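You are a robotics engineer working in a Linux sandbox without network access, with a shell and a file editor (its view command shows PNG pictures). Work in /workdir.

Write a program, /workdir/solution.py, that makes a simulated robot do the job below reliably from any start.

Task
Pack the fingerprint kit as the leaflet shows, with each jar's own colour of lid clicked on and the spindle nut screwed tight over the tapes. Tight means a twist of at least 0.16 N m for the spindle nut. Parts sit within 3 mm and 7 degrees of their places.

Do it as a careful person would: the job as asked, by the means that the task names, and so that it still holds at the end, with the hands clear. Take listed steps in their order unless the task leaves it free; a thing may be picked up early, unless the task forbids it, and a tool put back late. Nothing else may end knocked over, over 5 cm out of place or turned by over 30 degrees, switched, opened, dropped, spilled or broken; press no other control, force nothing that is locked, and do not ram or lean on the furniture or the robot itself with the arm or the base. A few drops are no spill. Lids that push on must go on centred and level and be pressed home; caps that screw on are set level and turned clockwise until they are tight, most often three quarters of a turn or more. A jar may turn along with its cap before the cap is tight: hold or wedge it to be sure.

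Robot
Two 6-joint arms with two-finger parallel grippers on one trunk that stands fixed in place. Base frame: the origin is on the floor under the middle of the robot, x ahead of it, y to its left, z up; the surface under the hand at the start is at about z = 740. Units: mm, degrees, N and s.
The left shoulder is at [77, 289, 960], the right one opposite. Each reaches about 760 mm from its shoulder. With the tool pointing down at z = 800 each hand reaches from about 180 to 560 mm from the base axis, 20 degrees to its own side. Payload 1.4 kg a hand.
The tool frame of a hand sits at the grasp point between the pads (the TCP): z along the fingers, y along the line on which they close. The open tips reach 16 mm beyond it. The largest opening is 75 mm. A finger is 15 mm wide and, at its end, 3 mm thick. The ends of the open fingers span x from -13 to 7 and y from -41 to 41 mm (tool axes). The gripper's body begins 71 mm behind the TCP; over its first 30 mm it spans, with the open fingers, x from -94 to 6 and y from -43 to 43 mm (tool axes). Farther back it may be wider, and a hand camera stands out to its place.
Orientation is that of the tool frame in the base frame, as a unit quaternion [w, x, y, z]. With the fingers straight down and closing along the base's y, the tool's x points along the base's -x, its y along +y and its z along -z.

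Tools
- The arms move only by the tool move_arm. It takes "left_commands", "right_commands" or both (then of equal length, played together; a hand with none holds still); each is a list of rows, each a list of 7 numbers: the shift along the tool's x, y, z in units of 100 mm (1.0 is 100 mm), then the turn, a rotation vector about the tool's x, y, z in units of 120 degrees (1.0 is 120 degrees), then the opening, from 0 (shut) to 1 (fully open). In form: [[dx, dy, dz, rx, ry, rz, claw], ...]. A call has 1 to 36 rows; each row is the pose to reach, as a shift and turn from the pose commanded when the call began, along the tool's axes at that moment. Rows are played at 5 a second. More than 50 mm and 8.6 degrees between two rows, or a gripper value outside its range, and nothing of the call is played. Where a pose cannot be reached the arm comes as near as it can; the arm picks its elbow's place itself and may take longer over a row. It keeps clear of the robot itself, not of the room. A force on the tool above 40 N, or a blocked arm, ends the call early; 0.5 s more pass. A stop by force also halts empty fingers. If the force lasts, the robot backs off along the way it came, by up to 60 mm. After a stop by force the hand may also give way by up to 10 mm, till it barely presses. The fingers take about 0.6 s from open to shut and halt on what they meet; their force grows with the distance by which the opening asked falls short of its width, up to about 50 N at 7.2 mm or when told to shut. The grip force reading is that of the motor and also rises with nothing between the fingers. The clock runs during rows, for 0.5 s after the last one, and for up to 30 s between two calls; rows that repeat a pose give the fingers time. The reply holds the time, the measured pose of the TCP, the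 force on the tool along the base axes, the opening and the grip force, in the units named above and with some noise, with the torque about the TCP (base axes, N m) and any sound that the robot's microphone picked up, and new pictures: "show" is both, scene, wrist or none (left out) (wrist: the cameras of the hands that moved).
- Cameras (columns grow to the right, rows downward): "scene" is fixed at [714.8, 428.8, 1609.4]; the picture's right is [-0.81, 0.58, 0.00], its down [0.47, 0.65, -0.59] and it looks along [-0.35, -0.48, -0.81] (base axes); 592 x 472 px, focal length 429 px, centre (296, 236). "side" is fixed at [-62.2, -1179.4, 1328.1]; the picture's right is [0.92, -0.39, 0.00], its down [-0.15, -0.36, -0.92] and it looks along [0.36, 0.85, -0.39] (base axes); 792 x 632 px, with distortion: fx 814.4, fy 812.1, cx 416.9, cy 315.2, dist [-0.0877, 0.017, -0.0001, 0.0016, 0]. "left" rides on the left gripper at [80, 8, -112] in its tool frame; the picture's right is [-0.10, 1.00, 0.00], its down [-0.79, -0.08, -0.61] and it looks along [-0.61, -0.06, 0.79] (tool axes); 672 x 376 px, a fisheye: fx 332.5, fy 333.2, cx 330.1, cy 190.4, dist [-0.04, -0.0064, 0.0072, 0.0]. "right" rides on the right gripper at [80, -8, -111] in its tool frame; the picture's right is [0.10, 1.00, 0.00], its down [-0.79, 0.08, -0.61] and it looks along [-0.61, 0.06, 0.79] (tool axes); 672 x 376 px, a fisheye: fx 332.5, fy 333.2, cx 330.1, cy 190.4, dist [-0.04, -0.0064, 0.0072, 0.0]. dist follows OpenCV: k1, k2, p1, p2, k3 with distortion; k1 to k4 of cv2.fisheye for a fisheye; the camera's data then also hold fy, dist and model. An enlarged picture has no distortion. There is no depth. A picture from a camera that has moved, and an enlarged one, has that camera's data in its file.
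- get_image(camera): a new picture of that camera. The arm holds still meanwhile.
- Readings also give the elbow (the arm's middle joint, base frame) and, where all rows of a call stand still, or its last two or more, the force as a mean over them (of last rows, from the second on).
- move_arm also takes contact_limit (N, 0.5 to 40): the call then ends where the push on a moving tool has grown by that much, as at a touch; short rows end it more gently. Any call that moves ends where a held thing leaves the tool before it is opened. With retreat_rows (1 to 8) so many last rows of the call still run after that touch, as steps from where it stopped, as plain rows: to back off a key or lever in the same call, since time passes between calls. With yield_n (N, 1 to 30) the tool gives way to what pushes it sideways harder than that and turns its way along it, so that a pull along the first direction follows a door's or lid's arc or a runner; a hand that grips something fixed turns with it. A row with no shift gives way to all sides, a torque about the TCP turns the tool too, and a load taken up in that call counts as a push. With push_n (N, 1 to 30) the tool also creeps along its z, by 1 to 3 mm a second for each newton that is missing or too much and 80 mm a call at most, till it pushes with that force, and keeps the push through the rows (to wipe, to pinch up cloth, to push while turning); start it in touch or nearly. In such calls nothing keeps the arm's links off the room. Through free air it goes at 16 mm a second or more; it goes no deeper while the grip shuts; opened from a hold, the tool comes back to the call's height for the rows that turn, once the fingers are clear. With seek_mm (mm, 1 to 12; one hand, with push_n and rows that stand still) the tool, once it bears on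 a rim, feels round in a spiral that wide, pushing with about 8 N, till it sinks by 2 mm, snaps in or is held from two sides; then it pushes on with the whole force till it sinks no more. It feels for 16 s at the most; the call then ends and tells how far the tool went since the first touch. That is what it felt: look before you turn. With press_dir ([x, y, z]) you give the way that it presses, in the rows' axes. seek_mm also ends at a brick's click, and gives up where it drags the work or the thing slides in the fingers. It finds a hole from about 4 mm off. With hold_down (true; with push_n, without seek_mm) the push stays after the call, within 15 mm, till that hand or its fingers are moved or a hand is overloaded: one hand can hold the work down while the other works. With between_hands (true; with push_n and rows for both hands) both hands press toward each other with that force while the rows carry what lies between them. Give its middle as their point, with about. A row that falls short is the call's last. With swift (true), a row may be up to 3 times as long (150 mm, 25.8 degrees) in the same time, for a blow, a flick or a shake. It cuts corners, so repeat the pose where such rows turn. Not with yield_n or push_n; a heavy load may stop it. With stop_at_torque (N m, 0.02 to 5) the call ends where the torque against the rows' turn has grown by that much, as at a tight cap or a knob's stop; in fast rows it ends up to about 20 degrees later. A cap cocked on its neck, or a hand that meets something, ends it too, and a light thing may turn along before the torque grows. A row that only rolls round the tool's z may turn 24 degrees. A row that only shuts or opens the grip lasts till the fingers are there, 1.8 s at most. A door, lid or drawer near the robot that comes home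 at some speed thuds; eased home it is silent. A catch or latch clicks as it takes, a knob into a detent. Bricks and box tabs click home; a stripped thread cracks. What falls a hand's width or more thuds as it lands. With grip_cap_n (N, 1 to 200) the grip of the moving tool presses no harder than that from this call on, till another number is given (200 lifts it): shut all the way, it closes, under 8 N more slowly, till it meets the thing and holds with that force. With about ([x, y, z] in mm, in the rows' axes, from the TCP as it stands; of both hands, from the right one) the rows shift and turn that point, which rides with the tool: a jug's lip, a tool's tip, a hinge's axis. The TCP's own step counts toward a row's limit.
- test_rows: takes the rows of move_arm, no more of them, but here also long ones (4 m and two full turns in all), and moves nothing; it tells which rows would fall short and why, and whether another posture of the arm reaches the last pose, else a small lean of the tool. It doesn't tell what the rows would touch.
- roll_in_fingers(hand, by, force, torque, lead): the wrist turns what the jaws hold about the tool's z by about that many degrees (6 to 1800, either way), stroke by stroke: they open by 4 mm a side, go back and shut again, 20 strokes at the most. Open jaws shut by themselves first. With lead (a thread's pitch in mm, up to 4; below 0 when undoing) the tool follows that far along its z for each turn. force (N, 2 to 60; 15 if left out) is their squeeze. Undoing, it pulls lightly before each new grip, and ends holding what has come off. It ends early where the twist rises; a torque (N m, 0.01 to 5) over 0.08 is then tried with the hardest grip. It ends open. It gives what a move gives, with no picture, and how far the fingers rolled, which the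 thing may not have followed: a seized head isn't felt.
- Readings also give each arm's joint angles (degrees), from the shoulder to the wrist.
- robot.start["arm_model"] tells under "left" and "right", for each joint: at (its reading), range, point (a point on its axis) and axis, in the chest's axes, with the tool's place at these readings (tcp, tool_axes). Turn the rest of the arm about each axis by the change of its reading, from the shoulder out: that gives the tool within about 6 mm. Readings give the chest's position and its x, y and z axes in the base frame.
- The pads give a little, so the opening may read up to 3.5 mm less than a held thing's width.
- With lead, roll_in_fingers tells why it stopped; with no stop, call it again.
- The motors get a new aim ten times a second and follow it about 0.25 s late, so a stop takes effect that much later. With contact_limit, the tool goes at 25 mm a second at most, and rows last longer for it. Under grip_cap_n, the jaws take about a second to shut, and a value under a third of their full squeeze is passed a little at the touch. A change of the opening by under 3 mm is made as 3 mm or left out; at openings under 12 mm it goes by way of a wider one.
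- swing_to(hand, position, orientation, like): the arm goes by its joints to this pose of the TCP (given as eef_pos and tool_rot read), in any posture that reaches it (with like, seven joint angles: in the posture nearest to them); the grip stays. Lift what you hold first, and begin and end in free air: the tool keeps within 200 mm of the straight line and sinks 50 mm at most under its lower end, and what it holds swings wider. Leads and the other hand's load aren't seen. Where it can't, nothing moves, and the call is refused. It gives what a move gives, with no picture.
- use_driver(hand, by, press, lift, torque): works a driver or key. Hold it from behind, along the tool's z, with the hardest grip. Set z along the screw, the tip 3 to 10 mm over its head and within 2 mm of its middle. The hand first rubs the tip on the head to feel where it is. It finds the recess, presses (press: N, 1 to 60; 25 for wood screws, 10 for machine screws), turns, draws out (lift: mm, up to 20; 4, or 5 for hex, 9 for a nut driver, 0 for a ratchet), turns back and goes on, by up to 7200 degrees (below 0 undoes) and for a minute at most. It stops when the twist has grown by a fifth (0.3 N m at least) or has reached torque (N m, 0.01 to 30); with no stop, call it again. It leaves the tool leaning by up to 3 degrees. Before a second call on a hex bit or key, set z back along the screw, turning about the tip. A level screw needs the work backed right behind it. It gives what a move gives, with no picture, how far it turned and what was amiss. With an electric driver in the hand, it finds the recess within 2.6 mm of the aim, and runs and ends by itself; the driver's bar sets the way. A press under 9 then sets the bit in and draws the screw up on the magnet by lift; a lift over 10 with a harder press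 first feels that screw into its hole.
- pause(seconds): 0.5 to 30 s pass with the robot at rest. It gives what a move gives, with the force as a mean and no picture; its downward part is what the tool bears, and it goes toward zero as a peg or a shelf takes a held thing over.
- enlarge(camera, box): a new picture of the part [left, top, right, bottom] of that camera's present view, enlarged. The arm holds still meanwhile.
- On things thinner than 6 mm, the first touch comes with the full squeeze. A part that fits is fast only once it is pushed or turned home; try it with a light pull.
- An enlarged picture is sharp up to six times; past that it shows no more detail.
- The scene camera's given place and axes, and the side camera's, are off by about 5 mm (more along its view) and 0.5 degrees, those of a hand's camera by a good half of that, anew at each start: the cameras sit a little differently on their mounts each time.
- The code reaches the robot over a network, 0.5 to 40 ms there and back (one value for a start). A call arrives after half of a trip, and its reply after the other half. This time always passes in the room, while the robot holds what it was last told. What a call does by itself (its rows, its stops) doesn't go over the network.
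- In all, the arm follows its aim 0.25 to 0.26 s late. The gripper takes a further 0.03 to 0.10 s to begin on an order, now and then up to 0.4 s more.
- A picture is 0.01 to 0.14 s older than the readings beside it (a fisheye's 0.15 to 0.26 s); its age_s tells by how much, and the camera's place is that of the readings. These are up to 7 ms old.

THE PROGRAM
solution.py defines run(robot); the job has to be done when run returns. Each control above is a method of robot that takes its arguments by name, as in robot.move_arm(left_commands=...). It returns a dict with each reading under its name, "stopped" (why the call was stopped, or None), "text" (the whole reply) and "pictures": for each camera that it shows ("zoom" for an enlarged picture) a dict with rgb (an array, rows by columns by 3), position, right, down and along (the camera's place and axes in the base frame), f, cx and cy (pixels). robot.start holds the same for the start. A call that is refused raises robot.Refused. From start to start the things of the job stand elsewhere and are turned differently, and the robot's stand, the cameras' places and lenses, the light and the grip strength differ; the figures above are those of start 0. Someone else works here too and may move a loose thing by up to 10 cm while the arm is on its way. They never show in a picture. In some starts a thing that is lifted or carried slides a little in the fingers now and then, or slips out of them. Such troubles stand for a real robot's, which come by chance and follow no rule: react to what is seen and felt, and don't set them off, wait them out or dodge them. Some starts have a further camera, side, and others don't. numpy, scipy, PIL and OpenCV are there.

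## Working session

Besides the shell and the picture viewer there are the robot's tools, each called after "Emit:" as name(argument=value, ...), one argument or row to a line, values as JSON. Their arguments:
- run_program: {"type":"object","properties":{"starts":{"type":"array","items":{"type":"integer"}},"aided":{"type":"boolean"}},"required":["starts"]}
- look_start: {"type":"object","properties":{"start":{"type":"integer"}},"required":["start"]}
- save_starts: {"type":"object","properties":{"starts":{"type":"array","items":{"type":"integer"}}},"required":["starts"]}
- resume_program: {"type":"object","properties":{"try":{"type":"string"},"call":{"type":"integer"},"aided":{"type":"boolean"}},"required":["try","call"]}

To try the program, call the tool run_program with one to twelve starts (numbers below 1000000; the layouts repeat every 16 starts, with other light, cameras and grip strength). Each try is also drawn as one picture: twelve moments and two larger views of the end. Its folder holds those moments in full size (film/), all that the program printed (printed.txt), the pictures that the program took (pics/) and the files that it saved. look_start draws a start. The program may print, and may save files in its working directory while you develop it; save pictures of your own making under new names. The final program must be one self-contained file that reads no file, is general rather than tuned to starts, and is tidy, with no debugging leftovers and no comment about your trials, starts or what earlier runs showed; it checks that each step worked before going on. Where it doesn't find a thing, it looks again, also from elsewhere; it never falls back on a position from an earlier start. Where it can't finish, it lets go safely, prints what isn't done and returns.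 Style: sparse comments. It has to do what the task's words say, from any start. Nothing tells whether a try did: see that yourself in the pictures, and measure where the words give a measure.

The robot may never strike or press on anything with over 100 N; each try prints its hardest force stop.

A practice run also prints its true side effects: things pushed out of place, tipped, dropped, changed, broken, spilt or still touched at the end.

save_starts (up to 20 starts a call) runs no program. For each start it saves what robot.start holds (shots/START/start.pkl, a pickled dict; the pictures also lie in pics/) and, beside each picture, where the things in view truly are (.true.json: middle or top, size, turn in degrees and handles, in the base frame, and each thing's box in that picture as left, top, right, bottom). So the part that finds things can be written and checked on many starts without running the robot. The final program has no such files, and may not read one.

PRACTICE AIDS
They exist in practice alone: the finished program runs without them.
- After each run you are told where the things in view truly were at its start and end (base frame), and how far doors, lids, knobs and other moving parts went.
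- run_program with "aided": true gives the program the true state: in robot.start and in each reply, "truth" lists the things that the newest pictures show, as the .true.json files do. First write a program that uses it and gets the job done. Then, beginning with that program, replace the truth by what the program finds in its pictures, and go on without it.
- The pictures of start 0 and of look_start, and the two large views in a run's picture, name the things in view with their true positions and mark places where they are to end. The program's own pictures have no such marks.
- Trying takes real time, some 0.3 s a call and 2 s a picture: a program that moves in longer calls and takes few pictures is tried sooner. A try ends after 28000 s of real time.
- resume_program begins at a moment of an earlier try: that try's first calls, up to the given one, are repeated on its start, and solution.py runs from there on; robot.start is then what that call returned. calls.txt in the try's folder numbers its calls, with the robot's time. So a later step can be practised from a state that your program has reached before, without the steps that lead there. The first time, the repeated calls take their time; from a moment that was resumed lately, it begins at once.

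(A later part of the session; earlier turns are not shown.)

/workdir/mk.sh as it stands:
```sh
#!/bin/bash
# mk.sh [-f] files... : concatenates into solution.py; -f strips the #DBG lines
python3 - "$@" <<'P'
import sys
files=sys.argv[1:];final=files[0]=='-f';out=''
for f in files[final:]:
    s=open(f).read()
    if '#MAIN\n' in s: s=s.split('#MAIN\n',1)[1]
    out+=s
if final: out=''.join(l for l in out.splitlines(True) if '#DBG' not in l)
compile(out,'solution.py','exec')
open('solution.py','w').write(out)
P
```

```bash
cd /workdir && cat src/e_world.py src/f_survey.py
```

```text
from d_arm import *
#MAIN


# ---------------------------------------------------------------- the kit

Grip = namedtuple('Grip', 'width tips heading')  # height of the fingertips over the foot; heading None: any
Kind = namedtuple('Kind', 'shape patch foot entry squeeze grips')  # foot: its height at the start; entry: the way into its seat
DEPTH = 22
JARS = Kind(JAR, ((20.5, 20.5), 0, 44), 0, DEPTH, 35, [Grip(42, 25, None)])
LIDS = Kind(LID, ((22.4, 22.4), 0, 15), 0, 10, 50, [Grip(44.8, 2.5, None)])
CARDS = Kind(CARD, ((8, 28), 14, 66, False), 8, DEPTH, 18, [Grip(56, 44, 0), Grip(16, 42, 90)])
INKS = CARDS._replace(shape=INK)
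TAPES = Kind(TAPE, ((27, 27), 0, 24), 0, 50, 25, [Grip(54, 5, None)])
NUTS = Kind(NUT, ((18, 18), 0, 18), 0, 12, 25, [Grip(36, 4, None), Grip(36, 9, None)])
TORCHES = Kind(TORCH, ((12.5, 12.5), 0, 84), 0, DEPTH, 35, [Grip(28.8, 64, None)])
LOUPES = Kind(LOUPE, ((19, 19), 0, 40), 0, DEPTH, 30, [Grip(35, 29, None)])
BRUSHES = Kind(BRUSH, ((6, 6), 20, 82), 6, DEPTH, 15, [Grip(24, 112, None)])
WANDS = Kind(WAND, ((8, 8), 82, 102), 6, DEPTH, 35, [Grip(15.8, 80, None)])
KIT = [  # in the leaflet's order: name, kind, colour, place of the foot on the caddy, what it rests on
    ('black jar', JARS, BLACK, (-125, -40, -DEPTH), None),
    ('white jar', JARS, WHITE, (-60, -40, -DEPTH), None),
    ('red jar', JARS, RED, (5, -40, -DEPTH), None),
    ('black lid', LIDS, BLACK, (-125, -40, 36 - DEPTH), 'black jar'),
    ('white lid', LIDS, WHITE, (-60, -40, 36 - DEPTH), 'white jar'),
    ('red lid', LIDS, RED, (5, -40, 36 - DEPTH), 'red jar'),
    ('white cards', CARDS, WHITE, (66, -40, -DEPTH), None),
    ('black cards', CARDS, BLACK, (104, -40, -DEPTH), None),
    ('ink box', INKS, BLUE, (142, -40, -DEPTH), None),
    ('lower tape', TAPES, YELLOW, (125, 40, 0), None),
    ('upper tape', TAPES._replace(entry=26), YELLOW, (125, 40, 24), 'lower tape'),
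    ('spindle nut', NUTS, BLACK, (125, 40, 50), 'upper tape'),
    ('torch', TORCHES, PURPLE, (-5, 42, -DEPTH), None),
    ('loupe', LOUPES, BRASS, (53, 42, -DEPTH), None),
    ('outer brush', BRUSHES, ORANGE, (-140, 42, -DEPTH), None),
    ('inner brush', BRUSHES, ORANGE, (-98, 42, -DEPTH), None),
    ('wand', WANDS, BLACK, (-56, 42, -DEPTH), None)]


class Thing:
    def __init__(self, belief, name, shape, patch=None):
        self.belief, self.name, self.shape, self.patch = belief, name, shape, patch
        self.block = belief.add(np.ones(6))
        self.base = self.pivot = self.parent = None

    def put(self, T, sigma, parent=None):
        """The uncertainty is about the thing's foot in the parent's axes or, in a hand, about the pads in upright axes."""
        local = T if parent is None else inverse(parent.pose) @ T
        up = local[:3, 2]
        self.pivot = pose(PAD, np.c_[np.cross(Y, up), Y, up]) if isinstance(parent, Arm) else pose(local[:3, 3])
        self.base, self.parent = inverse(self.pivot) @ local, parent
        self.belief.fade(self.block, 0, sigma)

    def local(self, x):
        return self.pivot @ from_twist(x[..., self.block]) @ self.base

    def locate(self, x):
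        return self.local(x) if self.parent is None else self.parent.locate(x) @ self.local(x)

    @property
    def pose(self):
        return self.locate(self.belief.mean)

    @property
    def known(self):
        return self.base is not None


class Part(Thing):
    def __init__(self, belief, name, kind, colour, seat, support):
        super().__init__(belief, name, kind.shape, Patch(colour, *kind.patch))
        self.kind, self.seat, self.support = kind, pose(seat), support
        self.is_round, self.done = kind.grips[0].heading is None, False
        self.origin, self.last, self.denied = None, None, []

    def lose(self):
        self.last, self.base = self.pose[:3, 3], None

    def deny(self, reason):
        self.lose()
        self.denied.append(self.last)
        raise Failure(reason)

    def stand(self, T, spread):
        lean = 1.0 if self.kind.foot else 0.05
        self.put(T, [spread, spread, 0.1 + lean / 3, lean, lean, 0.01 if self.is_round else spread])


class FixedCamera:
    def __init__(self, belief, name, picture):
        self.name, self.picture = name, picture
        self.block = belief.add([7, 7, 7, 0.5, 0.5, 0.5])

    def camera(self, x, picture):
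        place = picture.nominal[:3, 3]
        return pose(place) @ from_twist(x[..., self.block]) @ pose(-place) @ picture.nominal


class World:
    """What is known of the things on the table, kept up to date from the cameras."""

    def __init__(self, robot):
        self.robot, self.belief = robot, Belief()
        self.arms = [Arm(robot, self.belief, name) for name in SIDES]
        pictures = robot.start['pictures']
        self.cameras = [FixedCamera(self.belief, name, Picture(pictures[name])) for name in ('scene', 'side') if name in pictures]
        self.caddy = Thing(self.belief, 'caddy', CADDY, Patch(GREEN, (170, 80), TABLE - DECK, 0, False))
        self.leaflet = Thing(self.belief, 'leaflet', LEAFLET, Patch(GREEN, (1, 73), 11, 80, False))
        self.racks = [Thing(self.belief, 'brush rack', BRUSH_RACK), Thing(self.belief, 'card rack', CARD_RACK)]
        self.parts = {row[0]: Part(self.belief, *row) for row in KIT}

    def things(self, *left_out):
        things = [self.caddy, *self.parts.values(), *self.racks, self.leaflet]
        return [thing for thing in things if thing.known and thing not in left_out]

    def robot_solids(self, source):
        return [(pose(2 * (X + Z)), FURNITURE.solids[1:])] + [group for arm in self.arms for group in arm.solids(whole=arm is not source)]

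    def view(self, source, picture):
        return View(picture, source.camera(self.belief.mean, picture), Solids(self.robot_solids(source)))

    def fit(self, source, picture, thing, blinds):
        relative = lambda x: inverse(source.camera(x, picture)) @ thing.locate(x)
        to_camera = inverse(source.camera(self.belief.mean, picture))
        # The line where a part enters the caddy looks like its foot, so the deck hides a little more than it does.
        groups = blinds + [(raised(other.pose, 2.5 * (other is self.caddy)), other.shape.cores) for other in self.things(thing)]
        fit = Fit(picture, thing.shape, *self.belief.predict(relative), Solids([(to_camera @ T, rows) for T, rows in groups]))
        share, count = (0.55, 60) if thing is self.caddy else (0.36 if isinstance(source, Arm) else 0.6, 20)
        agrees = fit.share > share + 0.03 * fit.surprise and fit.surprise < 9
        fit.good, fit.amiss = agrees and fit.count >= count, not agrees and fit.size >= count
        log('     ', source.name, thing.name, 'ok' if fit.good else 'NO', 'share', fit.share, 'n', fit.count, 'of', fit.size, 'sur', fit.surprise, to_twist(inverse(fit.guess) @ fit.pose)) if fit.count and not getattr(self, 'quiet', 0) else 0  #DBG
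        return fit, relative

    def observe(self, source, picture, things, doubts={}):
        """Fits each thing to the picture and learns from it; a doubt is a way in which it may have shifted meanwhile."""
        blinds, fits, belief = self.robot_solids(source), {}, self.belief
        for thing in things:
            if isinstance(thing.parent, Arm) and thing in doubts: self.dump(source.name, thing.name, picture.nominal, name='h%03d.pkl' % (self.shots + 1))  #DBG
            fit, relative = self.fit(source, picture, thing, blinds)
            merit = lambda other, weight=50 / max(fit.size, 30): weight * other.score - other.surprise ** 2 / 2
            before = belief.mean, belief.cov
            options = [(merit(fit) + 4, fit, before)]
            for block, shift, sigma in doubts.get(thing, ()) if fit.share < 0.8 or fit.surprise > 4 else ():
                belief.mean, belief.cov = (value.copy() for value in before)
                belief.mean[block] += shift
                belief.loosen(block, sigma)
                self.quiet = True  #DBG
                other, _ = self.fit(source, picture, thing, blinds)
                self.quiet = False  #DBG
                options += [(merit(other), other, (belief.mean, belief.cov))] * int(other.good)
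            _, fit, (belief.mean, belief.cov) = max(options, key=lambda option: option[0])
            if fit is not options[0][1]: log('    DOUBT', thing.name, source.name, 'share', options[0][1].share, fit.share, 'merit', options[0][0], _, to_twist(inverse(options[0][1].guess) @ fit.pose))  #DBG
            if fit.good:
                self.belief.update(relative, fit.pose, fit.information, fit.pull)
            fits[thing] = fit
            if fit.good and isinstance(source, Arm): pickle.dump(dict(arm=source.name, q=source.q, play=source.play, load=source.load and source.load.name, thing=thing.name, held=thing.parent is source, pose=fit.pose, info=fit.information, pull=fit.pull, nominal=picture.nominal, t=float(source.clock), share=fit.share, count=fit.count, shot=getattr(self, 'shots', 0) + 1), open('fits.pkl', 'ab'))  #DBG
            self.draw(picture, fit)  #DBG
        self.save(source, picture)  #DBG
        return fits

    def draw(self, picture, fit):  #DBG
        if not hasattr(picture, 'drawn'): picture.drawn = cv2.resize((255 * (picture.rgb[:, :, ::-1] / 255) ** 0.7).astype(np.uint8), None, fx=1.5, fy=1.5, interpolation=cv2.INTER_CUBIC)  #DBG
        if fit.count:  #DBG
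            for (u, v), hit in zip(picture.project(apply(fit.pose, fit.rows[:, 0])) * 1.5 + 0.25, fit.hits): cv2.circle(picture.drawn, (int(u * 4), int(v * 4)), 3, ((0, 255, 0) if fit.good else (255, 255, 0)) if hit else (0, 0, 255), -1, cv2.LINE_AA, 2)  #DBG
    def dump(self, *args, name=None):  #DBG
        file = name or 'd%03d.pkl' % self.shots  #DBG
        robots = [self.robot] + [a.robot for a in self.arms]; self.robot = self.arms[0].robot = self.arms[1].robot = None  #DBG
        def state(o): return {k: v for k, v in vars(o).items() if isinstance(v, (np.ndarray, float, bool, int, type(None)))}  #DBG
        things = [self.caddy, *self.parts.values(), *self.racks, self.leaflet]  #DBG
        name = lambda o: o and o.name  #DBG
        pickle.dump(dict(args=args, belief=state(self.belief), world=state(self), arms=[(state(a), name(a.load)) for a in self.arms], things=[(state(t), name(t.parent)) for t in things]), open(file, 'wb'))  #DBG
        self.robot, self.arms[0].robot, self.arms[1].robot = robots  #DBG
    def restore(self, file):  #DBG
        d = pickle.load(open(file, 'rb')); things = [self.caddy, *self.parts.values(), *self.racks, self.leaflet]; by = {o.name: o for o in things + self.arms}  #DBG
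        vars(self.belief).update(d['belief']); vars(self).update({k: v for k, v in d['world'].items() if k != 'robot'})  #DBG
        for a, (st, load) in zip(self.arms, d['arms']): st.pop('robot', 0); vars(a).update(st); a.load = by.get(load)  #DBG
        for t, (st, parent) in zip(things, d['things']): vars(t).update(st); t.parent = by.get(parent)  #DBG
        return d['args']  #DBG
    def save(self, source, picture):  #DBG
        self.shots = getattr(self, 'shots', 0) + 1  #DBG
        log('   shot', self.shots, 't', max(float(a.clock) for a in self.arms))  #DBG
        if hasattr(picture, 'drawn'): cv2.imwrite('s%03d.jpg' % self.shots, picture.drawn, [cv2.IMWRITE_JPEG_QUALITY, 85])  #DBG

    def near(self, point, radius):
        things = sorted(self.things(self.caddy, self.leaflet), key=lambda thing: norm(thing.pose[:2, 3] - point[:2]))
        return [self.caddy] * self.caddy.known + [thing for thing in things if norm(thing.pose[:2, 3] - point[:2]) < radius]

    def snap(self, source):
        return Picture(self.robot.get_image(camera=source.name)['pictures'][source.name])

    def zoom(self, source, point, size):
        """An enlarged picture, so many mm wide, around a point; None if the camera doesn't show it."""
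        place = source.camera(self.belief.mean, source.picture)
        local = apply(inverse(place), point[None])
        centre = source.picture.project(local)[0]
        if local[0, 2] < 20 or not source.picture.holds(centre):
            return None
        half = np.minimum(max(size * source.picture.focal[0] / norm(local), source.picture.size[0] / 6), source.picture.size) / 2
        centre = np.clip(centre, half, source.picture.size - half)
        box = [int(value) for value in (*(centre - half), *(centre + half))]
        return Picture(self.robot.enlarge(camera=source.name, box=box)['pictures']['zoom'])

    def look(self, arm, part, doubts):
        """What the hand's camera shows near the tool."""
        arm.picture = self.snap(arm)
        doubts = {part: [(part.block, *doubt) for doubt in doubts], self.caddy: [(arm.wander, 0, 5 * WANDER)]}
        return self.observe(arm, arm.picture, self.near(arm.pose[:3, 3], 130), doubts)

    def misses(self, arm, part, fit):
        """Whether edges and colour in the hand's last picture speak against the part being at its place."""
        if fit.size < 20 or fit.good and fit.share > 0.45:
            return False
        colour = part.patch.match([self.view(arm, arm.picture)], part.pose[None])[0]
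        log('  colour', colour, 'share', fit.share, fit.size)  #DBG
        return fit.share + max(colour, 0) / 2 < 0.55

    def watch(self, part, doubts):
        """What the fixed cameras show near a part."""
        point, doubts = locus(part.pose, 25 * Z), {part: [(part.block, *doubt) for doubt in doubts]}
        shots = [(camera, self.zoom(camera, point, 220)) for camera in self.cameras]
        return [self.observe(camera, picture, self.near(point, 130), doubts) for camera, picture in shots if picture]

    def check_mount(self, arm, picture):
        relative = lambda x: inverse(arm.camera(x, picture)) @ arm.locate(x)
        fit = Fit(picture, finger_shape(arm.width), *self.belief.predict(relative), Solids([]))
        if fit.share > 0.6: pickle.dump(dict(arm=arm.name, q=arm.q, play=arm.play, thing='fingers', pose=fit.pose, info=fit.information, pull=fit.pull, nominal=picture.nominal, t=float(arm.clock)), open('fits.pkl', 'ab'))  #DBG
        if fit.share > 0.6:
            self.belief.update(relative, fit.pose, 0.3 * fit.information, 0.3 * fit.pull)
from e_world import *
#MAIN


# ---------------------------------------------------------------- the survey

LOOKOUTS = [((250, 330, 965), 0, 0), ((290, 130, 965), -20, 0), ((330, 30, 940), -45, 30), ((370, 90, 935), -110, -15),
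            ((430, 170, 945), 60, 0), ((480, 320, 945), 0, 8), ((420, 450, 945), -75, 0), ((280, 480, 965), 10, 0)]
WHOLE = (WORK_LOW, WORK_HIGH)


def around(point, radius):
    return np.maximum(point[:2] - radius, WORK_LOW), np.minimum(point[:2] + radius, WORK_HIGH)


class Surveyor(World):
    surveys = 0

    def park(self, arm):
        if abs(arm.q - PARKED).max() > 5:
            arm.sync()
            arm.follow([PARKED], hold=1)

    def tour(self, arm):
        arm.sync()
        for position, heading, pitch in LOOKOUTS:
            q = arm.solve(tool_pose(np.multiply(position, [1, arm.side, 1]), heading * arm.side + (0, 20, -20)[self.surveys % 3], pitch))
            if np.isfinite(q).all():
                arm.follow([np.clip(q, JOINT_LOW, JOINT_HIGH)], hold=2, opening=OPEN)
                yield self.snap(arm)
        self.park(arm)

    def fixed_shots(self):
        shots = [(camera, self.snap(camera)) for camera in self.cameras]
        shots += [(camera, self.zoom(camera, np.array([450, 280 * side, 760]), 700)) for camera in self.cameras for side in (1, -1)]
        return [(camera, picture) for camera, picture in shots if picture]

    def find_caddy(self, shots):
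        views = [self.view(*shot) for shot in shots]
        guesses = self.caddy.patch.search(views, pose(DECK * Z), range(0, 180, 12), *WHOLE, Solids([]))
        best, sigma = (0, None), [14, 14, 0.2, 0.01, 0.01, 5]
        before = self.caddy.pose if self.caddy.known else None
        for T in [T @ spin(Z, flip) for _, T in guesses for flip in (0, 180)]:
            for source, picture in shots:
                self.caddy.put(T, sigma)
                fit, relative = self.fit(source, picture, self.caddy, self.robot_solids(source))
                if fit.good and fit.count * fit.share ** 2 > best[0]:
                    best = fit.count * fit.share ** 2, T, source, picture
        self.caddy.base = None
        if best[0] > 120:
            self.caddy.put(best[1], sigma)
            self.observe(*best[2:], [self.caddy])
        elif before is not None:
            self.caddy.put(before, [3, 3, 0.2, 0.01, 0.01, 1])
        log('caddy', best[0], self.caddy.known and self.caddy.pose[:3, 3], before is not None and before[:3, 3])  #DBG
        return best[0] > 120

    def check_caddy(self, shots):
        doubts = {self.caddy: [(self.caddy.block, 0, [6, 6, 0, 0, 0, 3])]}
        fits = (self.observe(*shot, [self.caddy], doubts)[self.caddy] for shot in shots)
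        return self.caddy.known and any(fit.good and fit.share > 0.75 for fit in fits) or self.find_caddy(shots)

    def survey(self):
        """Looks the table over with all cameras, which also calibrates them, and finds what isn't known yet."""
        for arm in self.arms:
            self.park(arm)
        shots = self.fixed_shots()
        found = self.check_caddy(shots)
        for arm in self.arms:
            found = found or any(self.check_caddy([(arm, picture)]) for picture in self.tour(arm))
            self.park(arm)
        if not found:
            raise Failure('the caddy is not to be seen')
        views = []
        for source, picture in shots:
            self.observe(source, picture, [self.caddy])
            views.append(self.view(source, picture))
        for arm in self.arms:
            for picture in self.tour(arm):
                self.check_mount(arm, picture)
                self.observe(arm, picture, self.things(self.leaflet))
                views.append(self.view(arm, picture))
        self.surveys += 1
        self.find_all(views, shots)
        for source, picture in shots:
            self.observe(source, picture, self.things())

    def taken(self):
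        groups = [(thing.pose, thing.shape.solids) for thing in self.things(*self.racks)]
        if self.leaflet.known:
            groups.append((self.leaflet.pose, Shape().solid((150, 101, 100), (165, 225, 200)).solids))
        return Solids(groups)

    def find_all(self, views, shots):
        if not self.leaflet.known:
            rest = pose((TABLE + 3) * Z) @ spin(Y, 30)
            score, T = self.leaflet.patch.search(views, rest, range(-30, 31, 10), (500, -400), (900, 250), self.taken())[0]
            log('leaflet', score, T[:3, 3], yaw_of(T))  #DBG
            self.leaflet.put(T, [6, 6, 1, 0.3, 1, 5])
            for source, picture in shots:
                self.observe(source, picture, [self.leaflet])
            log('leaflet', self.leaflet.pose[:3, 3], yaw_of(self.leaflet.pose))  #DBG
        for view in views:
            view.cover(Solids([(self.leaflet.pose, LEAFLET.solids[:1] + [0, 0, 0, 3, 8, 5, 0])]))
        spots = grid(range(220, 700, 30), range(-450, 451, 30), [TABLE])
        names, weights = np.moveaxis([view.colours(spots[:, None] + 45 * circle(8)) for view in views], 1, 0)
        self.tabletop = spots[((weights * (names <= GLARE)).sum(0) > 0.5 * weights.sum(0)).all(1)]
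        loose = [part for part in self.parts.values() if not part.done]
        gone = [part for part in loose if not part.known or part.patch.match(views, part.pose[None])[0] < 0.15]
        log('gone', [part.name for part in gone])  #DBG
        for part in loose:
            doubles = not part.kind.foot and any(part.patch.colour == other.patch.colour for other in gone)
            if part.known and (part in gone or doubles):
                part.lose()
        self.find(views, {part: around(part.last, 140) for part in loose if not part.known and part.last is not None}, 0.3)
        self.find(views, {part: WHOLE for part in loose if not part.known and part.kind not in (WANDS, CARDS)})
        for rack, kinds in zip(self.racks, ((BRUSHES, WANDS), (CARDS, INKS))):
            self.find_row(views, rack, [part for part in loose if part.kind in kinds], gone)

    def find_row(self, views, rack, members, gone):
        """Seeks the faint members of a rack beside the plain ones; the row shows how the rack and its cards are turned."""
        feet = [part.pose[:3, 3] for part in members if part.known]
        self.find(views, {part: around(np.mean(feet, 0), 130) if feet else WHOLE for part in members if not part.known})
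        row = [part for part in members if part.known and part.origin is None]
        if len(row) == 3 and any(part in gone for part in row):
            feet = np.array([part.pose[:2, 3] for part in row])
            along = np.linalg.svd(feet - feet.mean(0))[2][0]
            rack.put(pose([*feet.mean(0), TABLE]) @ spin(Z, np.degrees(np.arctan2(*along[::-1]))), [3, 3, 0.1, 0.05, 0.05, 3])
        for part in row:
            if part in gone and rack.known:
                part.stand(pose(part.pose[:3, 3], rack.pose[:3, :3]), 3)

    def find(self, views, regions, least=0.22):
        """Seeks each part in its region. Things of one colour match each other's places too, so these are shared out jointly."""
        parts, taken, matches = list(regions), self.taken(), []
        for i, part in enumerate(parts):
            yaws = [0] if part.is_round else range(0, 180, 20)
            for score, T in part.patch.search(views, pose((TABLE + part.kind.foot) * Z), yaws, *regions[part], taken):
                score -= 0.1 * sum(norm(T[:2, 3] - spot[:2]) < 15 for spot in part.denied)
                if score > least and all(norm(T[:2, 3] - other.pose[:2, 3]) > 30 for other in self.parts.values() if other.known):
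                    matches.append((score, i, T))
        spots, table, poses = [], np.zeros((len(parts), len(matches))), {}
        for score, i, T in sorted(matches, key=lambda match: -match[0]):
            j = next((j for j, spot in enumerate(spots) if norm(T[:2, 3] - spot) < 30), len(spots))
            spots += [T[:2, 3]] * (j == len(spots))
            table[i, j], poses[i, j] = max((table[i, j], poses.get((i, j))), (score ** 2, T), key=lambda entry: entry[0])
        for i, j in zip(*linear_sum_assignment(table, maximize=True)):
            if table[i, j]:
                parts[i].stand(poses[i, j], 3)
                log('found', parts[i].name, table[i, j] ** 0.5, poses[i, j][:2, 3], yaw_of(poses[i, j]), 'next', np.sort(np.delete(table[i], j))[-2:] ** 0.5)  #DBG
```

```bash
cd /workdir && cat src/g_plan.py src/h_job.py
```

```text
from f_survey import *
#MAIN


# ---------------------------------------------------------------- planning

PITCHES = np.r_[-30:30:5, 30:61:1.25]
SPARE = 12
Plan = namedtuple('Plan', 'cost arm grip grasp site')


def grasps(grip):
    """Tool poses in a part's frame, by pitch and heading."""
    headings = np.arange(0, 360, 12.0) if grip.heading is None else grip.heading + np.array([0.0, 180])
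    turns = tool_pose(np.zeros(3), headings, PITCHES[:, None]) @ pose(-PAD)
    tips = moved(turns, np.insert(FINGER[:2], 1, 0, axis=1))
    return raised(turns, grip.tips - (tips[..., 2] - tips[..., 3]).min(-1))


def hover_height(part, grip):
    return part.shape.spheres[:, 2].max() - grip.tips + 30


def heading_of(T):
    return np.degrees(np.arctan2(-T[0, 1], T[1, 1]))


def arc(side, start, end):
    """Tool poses that swing about the shoulder and keep what is held upright."""
    ends, leans = [], []
    for T in (start, end):
        x, y, _ = T[:3, 3] - shoulder(side)
        swing = np.degrees(np.arctan2(y, x))
        ends.append([swing, np.hypot(x, y), T[2, 3], swing + wrap(heading_of(T) - swing)])
        leans.append(spin(Z, -heading_of(T)) @ pose(turn=T[:3, :3]))
    share = np.linspace(0, 1, 16)
    swing, radius, height, heading = np.linspace(*ends, len(share)).T
    position = shoulder(side) * [1, 1, 0] + np.c_[radius * np.cos(np.radians(swing)), radius * np.sin(np.radians(swing)), height]
    return pose(position) @ spin(Z, heading) @ leans[0] @ from_twist(np.outer(share, to_twist(inverse(leans[0]) @ leans[1])))


class Planner(Surveyor):
    venture = None  # the arm that travelled last, and its goal

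    def obstacles(self, arm, *left_out):
        other = next(other for other in self.arms if other is not arm)
        hand = moved(forward(other.side, PARKED), hand_spheres(other.side, OPEN))
        low, high = hand[:, :3].min(0) - 20, hand[:, :3].max(0) + 20
        groups = [(pose(), FURNITURE.solids), (pose(), Shape().solid((low + high) / 2, (high - low) / 2).solids)]
        return groups + [(thing.pose, thing.shape.solids) for thing in self.things(*left_out)]

    def gaps(self, arm, poses, spheres, obstacles):
        """How far the spheres that ride on the tool, and those of the limbs, are from the obstacles."""
        spheres = np.concatenate([moved(poses, spheres), limb_spheres(arm.side, backward(arm.side, poses))], -2)
        return obstacles.distance(spheres[..., :3], 80) - spheres[..., 3], norm(spheres[..., :3] - poses[..., None, :3, 3], axis=-1)

    def rate(self, arm, poses, opening, lift, groups, margin=0):
        """The cost of lowering the hand to each of these poses; infinite where it can't be done."""
        flat = poses.reshape(-1, 4, 4)
        q, above, cost = arm.solve(flat), arm.solve(raised(flat, lift)), np.full(len(flat), np.inf)
        usable = (arm.leeway(q) > margin + 0.5) & (arm.leeway(above) > margin)
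        heights = np.r_[np.linspace(0, lift, 4), lift + 25, lift + 50]
        q, elbow, stack = q[usable], np.minimum(q, above)[usable, 2], raised(flat[usable][:, None], heights)
        if usable.any():
            gaps, far = self.gaps(arm, stack, hand_spheres(arm.side, opening), Solids(groups))
            room = (gaps / (1.5 + 0.04 * far)).min(1)
            strain = (np.maximum(60 - elbow, 0) / 14) ** 2 + (np.maximum(11 - slack(q), 0) / 3) ** 2 + ((q[:, 4] - 90) / 25) ** 2
            strain += (q[:, 5] / 120) ** 2 + (lean_of(flat[usable] @ DOWN) / 30) ** 2
            for T in arm.snags:
                strain += 8 * np.exp(-((to_twist(inverse(T) @ flat[usable]) / np.repeat([120, 25], 3)) ** 2).sum(1))
            cost[usable] = np.where(room.min(1) > -0.15, strain + 3 * np.maximum(2.5 - room.min(1), 0) ** 2 + np.maximum(2.5 - room, 0).mean(1) * 10, np.inf)
        return cost.reshape(poses.shape[:-2])

    def rate_grasps(self, part, T, lift):
        """For each arm and grip, the costs of taking or leaving the part at this pose, by pitch and heading."""
        costs = {}
        for arm in self.arms:
            for grip in part.kind.grips:
                palm = moved(grasps(grip), HAND)
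                fits = (Solids([(pose(), part.shape.solids)]).distance(palm[..., :3]) - palm[..., 3]).min(-1) > 3
                height = max(lift, hover_height(part, grip))
                cost = self.rate(arm, T @ grasps(grip), grip.width + SPARE, height, self.obstacles(arm, part), margin=2.5)
                costs[arm, grip] = np.where(fits, cost + 4 * part.kind.grips.index(grip), np.inf)
        return costs

    def plan(self, part):
        """The best way to take a part to its seat, or else to a free site from which it can be taken there."""
        def join(first, second, extra=0, site=None):
            totals = {key: first[key] + second[key].min(1, keepdims=True) + extra for key in first}
            arm, grip = key = min(totals, key=lambda key: totals[key].min())
            return Plan(totals[key].min(), arm, grip, grasps(grip).reshape(-1, 4, 4)[totals[key].argmin()], site)

        source = self.rate_grasps(part, part.pose, 0)
        seat = self.rate_grasps(part, self.caddy.pose @ part.seat, part.kind.entry + 25)
        best = join(source, seat)
        log('direct', best.cost)  #DBG
        if best.cost > 20 and part.kind not in (BRUSHES, WANDS):
            for site in self.free_sites(part):
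                relay = self.rate_grasps(part, site, 0)
                best = min(best, join(source, relay, join(relay, seat).cost + 8, site), key=lambda plan: plan.cost)
        if not np.isfinite(best.cost):
            raise Failure('no grip reaches it')
        log('plan', part.name, best.cost, best.arm.name, best.grip, 'pitch', np.degrees(np.arcsin(-best.grasp[2, 0])), 'heading', heading_of(part.pose @ best.grasp), 'site', None if best.site is None else best.site[:2, 3], 'q', best.arm.solve(part.pose @ best.grasp))  #DBG
        return best

    def plan_strokes(self, nut):
        """The grasp from which the hand turns the nut farthest with ease, and that angle."""
        options = []
        for (arm, grip), costs in self.rate_grasps(nut, nut.pose, 0).items():
            for count in range(1, 17):
                costs = np.maximum(costs, np.roll(costs, 1, axis=1))
                grasp = grasps(grip).reshape(-1, 4, 4)[costs.argmin()]
                options.append((Plan(costs.min() + 200 / count, arm, grip, grasp, None), 12.0 * count))
        plan, sweep = min(options, key=lambda option: option[0].cost)
        log('strokes', plan.cost, plan.arm.name, 'pitch', np.degrees(np.arcsin(-plan.grasp[2, 0])), 'heading', heading_of(nut.pose @ plan.grasp), sweep)  #DBG
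        if not np.isfinite(plan.cost):
            raise Failure('no grip can turn it')
        return plan, sweep

    def free_sites(self, part):
        solids = Solids([(pose(), FURNITURE.solids[1:])] + [(thing.pose, thing.shape.solids) for thing in self.things(part)])
        room = solids.distance(self.tabletop + 20 * Z, 100)
        reach = np.max([norm(self.tabletop[:, :2] - shoulder(side)[:2], axis=1) for side in (1, -1)], 0)
        merit, sites = np.where(room > 50, room - np.maximum(reach, 450) / 3, -np.inf), []
        while len(sites) < 8 and np.isfinite(merit).any():
            sites.append(self.tabletop[merit.argmax()])
            merit[norm(self.tabletop - sites[-1], axis=1) < 70] = -np.inf
        return pose(np.reshape(sites, (-1, 3)))

    def travel(self, arm, goal, opening=None):
        """Takes the tool up, across and down to a pose, clear of everything."""
        arm.sync()
        start, load, self.venture = arm.pose, arm.load, (arm, goal)
        spheres = hand_spheres(arm.side, max(arm.width, opening or 0))
        if load:
            spheres = np.vstack([spheres, moved(load.local(self.belief.mean), load.shape.spheres)])
        obstacles, best = Solids(self.obstacles(arm, load)), (-np.inf, None)
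        lowest, tilts = min(start[2, 3], goal[2, 3]), [0] if load and load.kind is JARS else [0, 20]
        for tilt, height, radius in grid(tilts, np.arange(lowest, 1120, 25), (800, 540, 440, 360, 280)):
            tops = []
            for T in (start, goal):
                out = (T[:3, 3] - shoulder(arm.side)) * [1, 1, 0]
                tops.append(pose(max(height - T[2, 3], 0) * Z - unit(out) * max(norm(out) - radius, 0)) @ T @ spin(-Y, tilt))
            legs = [arc(arm.side, a, b) for a, b in zip([start, *tops], [*tops, goal])]
            paths = [arm.solve(leg[1:]) for leg in legs]
            if arm.leeway(np.vstack(paths)).min() > min(0, arm.leeway(arm.q)) - 1:
                gaps = self.gaps(arm, np.array(legs), spheres, obstacles)[0]
                wanted = np.minimum(20, np.array([gaps[0, 0], np.full(gaps.shape[-1], 99), gaps[2, -1]])[:, None] - 2)
                least = np.minimum(wanted, 0.3 * wanted) - 1
                room = ((gaps - least) / (wanted - least)).min()
                if room > best[0]:
                    best = room, [path for path, leg in zip(paths, legs) if norm(leg[0] - leg[-1]) > 0.01]
                if room >= 1:
                    break
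        log('  travel', arm.name, goal[:3, 3], 'via', tilt, height, radius, 'room', best[0])  #DBG
        if best[0] < 0.4: self.dump(arm.name, goal, opening)  #DBG
        if best[0] < 0:
            raise Failure('the way there is blocked')
        if arm.follow(*best[1], opening=opening, hold=2, speed=0.8 if load else 1):
            raise Failure('the arm was stopped on its way')

    def park(self, arm):
        if self.leaflet.known and arm.pose[2, 3] < 925:
            self.travel(arm, arm.locate(self.belief.mean, PARKED))
        super().park(arm)
from g_plan import *
#MAIN


# ---------------------------------------------------------------- the job

CREEP = np.array([0.18, 0.07, 0.18, 0.05, 0.3, 0.05])
SLIDES = {way: (np.r_[way * Z, 0, 0, 0], [0.5, 0.2, 1.5, 0.2, 1, 0.2]) for way in range(-16, 13, 4)}
SLIPS = [doubt for way, doubt in SLIDES.items() if way <= 0] + [(0, 10 * CREEP)]
KNOCKS = [*SLIDES.values(), (0, 10 * CREEP), (0, 25 * CREEP)]
SEATED = [0.7, 0.7, 1.5, 1.0, 1.0, 1.0]
PECKS = np.vstack([np.zeros((2, 3)), 1.6 * circle(5), 3.2 * circle(6)])
TIGHT = 0.24


def centred(T, part):
    """A part's pose in the tool's frame, once the fingers have squared it up between them."""
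    up = unit(T[:3, 2] * [1, 0, 1])
    side = unit(T[:3, 1] - up * (up @ T[:3, 1])) if part.is_round else max(Y, -Y, np.cross(up, Y), np.cross(Y, up), key=lambda v: v @ T[:3, 1])
    return pose(T[:3, 3] * [1, 0, 1], np.c_[np.cross(side, up), side, up])


class Packer(Planner):
    unsure = True  # whether the table has to be looked over before the next step
    way, setbacks = None, 0  # the plan for the part in hand, and how often it was tried

    def reach_for(self, part, plan):
        """Brings the open fingers around a part, looking twice on the way down."""
        arm = plan.arm
        target = lambda height: raised(part.pose @ plan.grasp, height)
        for other in self.arms:
            if other is not arm:
                self.park(other)
        lift = hover_height(part, plan.grip)
        self.travel(arm, target(lift), min(OPEN, plan.grip.width + SPARE))
        for height, tolerance in ((lift - 20, np.inf), (0, 1.5)):
            fit = self.look(arm, part, [(0, [5, 5, 0, 0, 0, 0 if part.is_round else 5])])[part]
            if not part.done and self.misses(arm, part, fit):
                part.deny('it is not where it was seen')
            arm.lower(target(height), PAD, tolerance)

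    def grips(self, plan, force):
        plan.arm.squeeze(force)
        log('  gripped', plan.arm.width)  #DBG
        return abs(plan.arm.width - plan.grip.width) < 5

    def take(self, part, plan):
        arm, before = plan.arm, (self.belief.mean.copy(), self.belief.cov.copy())
        try:
            self.reach_for(part, plan)
            log('  off', to_twist(inverse(part.pose @ plan.grasp) @ arm.pose))  #DBG
            if not self.grips(plan, part.kind.squeeze):
                part.deny('the fingers did not close on it')
        except Failure:
            self.belief.mean, self.belief.cov = before  # the looks may have fitted the wrong edges
            raise
        part.origin = part.pose
        part.put(arm.pose @ centred(inverse(arm.pose) @ part.pose, part), [1, 0.4, 0.7, 0.7, 0.7, 0.7], arm)
        arm.load = part
        arm.rise(30)
        self.check_load(arm, KNOCKS)
        log('  in hand', to_twist(plan.grasp @ part.local(self.belief.mean)), arm.width)  #DBG

    def check_load(self, arm, doubts=SLIPS):
        """Measures how the part sits in the fingers."""
        part = arm.load
        if arm.width < 6:
            raise Failure('it has slipped out of the fingers')
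        self.belief.loosen(part.block, CREEP)
        return self.look(arm, part, doubts)

    def holding(self, arm, T):
        """The tool pose that puts the held part at this pose."""
        return T @ inverse(arm.load.local(self.belief.mean))

    def foot(self, arm):
        return arm.load.local(self.belief.mean)[:3, 3]

    def seat(self, part):
        return self.caddy.pose @ part.seat

    def offset(self, part):
        return (inverse(self.seat(part)) @ part.pose)[:3, 3]

    def bring(self, arm, seat, entry):
        """Carries the held part to over a seat; returns the tool's pose by the part's height over that seat."""
        part = arm.load
        turns = spin(Z, np.arange(0, 360, 6.0 if part.is_round else 180))
        for spare in (1, 4, 8):
            costs = self.rate(arm, self.holding(arm, raised(seat() @ turns, spare)), arm.width + SPARE, entry + 25, self.obstacles(arm, part))
            if np.isfinite(costs.min()):
                break
        else:
            raise Failure('its place is out of reach')
        turn = turns[costs.argmin()]
        target = lambda height: self.holding(arm, raised(seat() @ turn, height))
        log('  bring', spare, costs.min(), heading_of(target(0)), arm.solve(target(0)))  #DBG
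        self.travel(arm, target(entry + 26 + 12 * (part.kind.shape is TAPE)))
        return target

    def release(self, plan, parent):
        arm, part = plan.arm, plan.arm.load
        resting = part.pose
        arm.open(arm.width + SPARE)
        arm.load = None
        part.put(resting, SEATED, parent)
        arm.rise(hover_height(part, plan.grip))
        return self.look(arm, part, [(0, [2, 2, 8, 3, 3, 0])])[part]

    def set_down(self, plan):
        arm, part = plan.arm, plan.arm.load
        entry = DEPTH if plan.site[2, 3] > TABLE + 3 else 0
        target = self.bring(arm, lambda: plan.site, entry)
        for height in (entry + 10, -1):
            self.check_load(arm)
            arm.slide(target(height), self.foot(arm), step=6)
        self.release(plan, None)
        rest = plan.site @ spin(Z, yaw_of(inverse(plan.site) @ part.pose))
        part.stand(pose([*part.pose[:2, 3], rest[2, 3]], rest[:3, :3]), 1.5)

    def align(self, arm, doubts):
        """Looks at the held part over the caddy, with the fixed cameras too where the hand's own leaves doubt."""
        part = arm.load
        seen = [self.check_load(arm, doubts)]
        if not seen[0][part].good: log('  NOT SEEN in hand')  #DBG
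        spread = np.diag(self.belief.predict(lambda x: inverse(self.caddy.locate(x)) @ part.locate(x))[1])
        log('  align', self.offset(part), lean_of(part.pose), '+-', np.sqrt(spread), 'force', arm.force)  #DBG
        if spread[:2].sum() > 0.25 or not (seen[0][part].good and seen[0][self.caddy].good):
            seen += self.watch(part, [] if seen[0][part].good else doubts)
            log('  watched', self.offset(part), lean_of(part.pose))  #DBG
        fits = [fits[self.caddy] for fits in seen]
        if any(fit.amiss for fit in fits) and not any(fit.size >= 20 and fit.share > 0.58 for fit in fits):
            raise Failure('the caddy is not where it was seen')

    def sinks(self, arm, T, height):
        """Lowers the held part; returns whether nothing held it up, or else whether it is seen in its seat below that height."""
        part, before = arm.load, arm.force[2]
        arm.slide(T, self.foot(arm), step=4)
        miss = locus(arm.pose, self.foot(arm)) - locus(T, self.foot(arm))
        log('  entered', miss, height, 'force', arm.force[2] - before)  #DBG
        if norm(miss / [2, 2, 1]) < 2.3 and arm.force[2] - before < 6 and arm.width > 6:
            return True
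        if part.kind is NUTS:
            arm.seek()
        self.align(arm, [])
        return self.offset(part)[2] < height and norm(self.offset(part)[:2]) < 4 and lean_of(part.pose) < 5

    def enter(self, arm, target):
        """Lowers the held part into its seat, trying all around where it lands on the rim."""
        part, entry, doubts = arm.load, arm.load.kind.entry, SLIPS
        stages = [(entry - 8, entry - 4.5)] + [(-0.5, 8)] * (part.kind not in (LIDS, NUTS))
        for aside in pose(PECKS):
            for height, tolerance in ((entry + 13, np.inf), (entry + 3, 1.5)):
                self.align(arm, doubts)
                arm.lower(aside @ target(height), self.foot(arm), tolerance)
            if all(self.sinks(arm, aside @ target(depth), height) for depth, height in stages):
                return
            log('  RIM')  #DBG
            arm.slide(target(entry + 24))
            doubts = KNOCKS
        raise Failure('it does not go in')

    def press(self, arm):
        lid, rest = arm.load, arm.aim
        arm.heard = ''
        for force in (14, 22, 29, 35):
            arm.bear(-force * Z, point=self.foot(arm), rows=3, hold=2)
            log('  press', force, self.offset(lid), lean_of(lid.pose), arm.force, arm.torque)  #DBG
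            if 'snap' in arm.heard:
                break
        arm.send(np.linspace(arm.aim, rest, 4)[1:], hold=2)
        if 'snap' not in arm.heard:
            self.check_load(arm, KNOCKS)
            if self.offset(lid)[2] > 1.2:
                raise Failure('it did not click')

    def start_thread(self, arm, target):
        seat = self.seat(arm.load)
        poses = seat @ spin(-Z, np.arange(0, 91, 5.0)) @ inverse(seat) @ target(self.offset(arm.load)[2] - 1)
        usable = np.isfinite(self.rate(arm, poses, arm.width + SPARE, 30, self.obstacles(arm, arm.load))).cumprod().sum()
        log('  first stroke', 5 * usable - 5)  #DBG
        if usable > 1:
            arm.twist(poses[:usable], TIGHT)

    def insert(self, plan):
        arm, part = plan.arm, plan.arm.load
        target = self.bring(arm, lambda: self.seat(part), part.kind.entry)
        self.enter(arm, target)
        if part.kind is LIDS:
            self.press(arm)
        elif part.kind is NUTS:
            self.start_thread(arm, target)
        part.done = part.kind in (LIDS, NUTS)
        fit = self.release(plan, self.caddy)
        log('  seated', fit.good, fit.amiss, self.offset(part), lean_of(part.pose), 'caddy', self.caddy.pose[:3, 3])  #DBG
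        if not part.done:
            if fit.amiss and self.misses(arm, part, fit):
                part.deny('it did not stay in its place')
            if norm(self.offset(part)) > 8 or lean_of(part.pose) > 8:
                raise Failure('it does not sit right')
            part.put(self.seat(part) @ spin(Z, yaw_of(inverse(self.seat(part)) @ part.pose)), SEATED, self.caddy)
            part.done = True

    def tighten(self, nut):
        """Turns the nut clockwise, stroke by stroke, till it is down and its torque stops the hand twice."""
        plan, sweep = self.plan_strokes(nut)
        arm, stops = plan.arm, 0
        self.reach_for(nut, plan)
        grasp = spin(Z, yaw_of(inverse(self.seat(nut)) @ nut.pose)) @ plan.grasp
        tool = lambda angles: raised(self.seat(nut), self.offset(nut)[2] - 0.5) @ spin(-Z, angles) @ grasp
        for _ in range(int(3000 / sweep) + 4):
            low = self.offset(nut)[2] < 1
            if not self.grips(plan, 50 if low else 20):
                raise Failure('the fingers did not close on it')
            stopped = arm.twist(tool(np.linspace(0, sweep, int(sweep / (2.5 if low else 7)) + 2)[1:]), TIGHT)
            log('  stroke', self.offset(nut), 'head', heading_of(arm.pose), 'T', arm.torque, 'w', arm.width, arm.heard)  #DBG
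            stops = stops + 1 if stopped else 0
            arm.open(plan.grip.width + SPARE)
            if stops >= (2 if low else 4):
                break
            turned = sweep / 2 + wrap(heading_of(tool(sweep / 2)) - heading_of(arm.pose))
            arm.follow(arm.solve(tool(np.linspace(turned, 0, 12)[1:])), hold=1)
            self.belief.loosen(nut.block, [0, 0, 0.4, 0, 0, 0])
            if self.look(arm, nut, [(0, [2, 2, 3, 3, 3, 0])])[self.caddy].amiss:
                raise Failure('the caddy is not where it was seen')
        arm.rise(hover_height(nut, plan.grip))
        if not (low and stops >= 2):
            raise Failure('it does not screw down tight')
        return True

    @property
    def carrier(self):
        return next((arm for arm in self.arms if arm.load), None)

    def withdraw(self, arm):
        arm.sync()
        if arm.load:
            arm.squeeze(arm.load.kind.squeeze)
            if arm.width < 6:
                arm.load.lose()
                arm.load = None
        if arm.pose[2, 3] < 925:
            if not arm.load:
                arm.open(max(arm.opening, arm.width + SPARE))
            arm.rise(60)

    def take_stock(self):
        for arm in self.arms:
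            self.withdraw(arm)
        if self.carrier:
            self.check_caddy(self.fixed_shots() + [(self.carrier, self.snap(self.carrier))])
        else:
            self.survey()
        self.unsure = False

    def attempt(self, step, part, tries):
        """Repeats a step till it says that it is done, and takes stock after each failure."""
        for arm in self.arms:
            arm.snags.clear()
        for _ in range(tries):
            try:
                if self.unsure:
                    self.take_stock()
                self.venture = None
                if step(part):
                    return True
            except (Failure, self.robot.Refused) as failure:
                log('FAILURE', part.name, failure)  #DBG
                self.dump()  #DBG
                print(f'{part.name}: {failure}')
                self.unsure = True
                if self.venture:
                    self.venture[0].snags.append(self.venture[1])
        return False

    def put_back(self, part):
        if self.carrier:
            sites = [part.origin, *self.free_sites(part)]
            self.set_down(self.way._replace(site=sites[np.clip(self.setbacks - 3, 0, len(sites) - 1)]))
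        return True

    def pack(self, part):
        """Moves a part to its seat or to a site on the way; after two failures with it in hand, it is put back."""
        if not part.known:
            raise Failure('it is not to be seen')
        if not (part.done or self.carrier):
            self.way, self.setbacks = self.plan(part), 0
            self.take(part, self.way)
        if self.carrier:
            self.setbacks += 1
            if self.setbacks > 2:
                self.put_back(part)
            elif self.way.site is not None:
                self.set_down(self.way)
            else:
                self.insert(self.way)
        return part.done

    def work(self):
        """Packs all parts in order; returns what is left undone."""
        undone = []
        for part in self.parts.values():
            log('=====', part.name, time.process_time()); self.dump() if self.caddy.known else 0  #DBG
            if self.carrier or part.support in undone or not self.attempt(self.pack, part, 8):
                undone.append(part.name)
                self.attempt(self.put_back, part, 3)
            elif part.kind is NUTS and not self.attempt(self.tighten, part, 3):
                undone.append(f'{part.name} (not tight)')
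        return undone


def run(robot):
    packer = Packer(robot)
    undone = packer.work()
    for arm in packer.arms:
        try:
            packer.withdraw(arm)
            if not arm.load:
                packer.park(arm)
        except (Failure, robot.Refused) as failure:
            print(f'{arm.name} hand: {failure}')
    print('Not done: ' + ', '.join(undone) if undone else 'The kit is packed.')
```

```bash
cd /workdir && ./mk.sh src/[a-h]*.py && rm -rf old/src_043 && cp -r src old/src_043 && tail -3 solution.py
```

```text
        except (Failure, robot.Refused) as failure:
            print(f'{arm.name} hand: {failure}')
    print('Not done: ' + ', '.join(undone) if undone else 'The kit is packed.')
```

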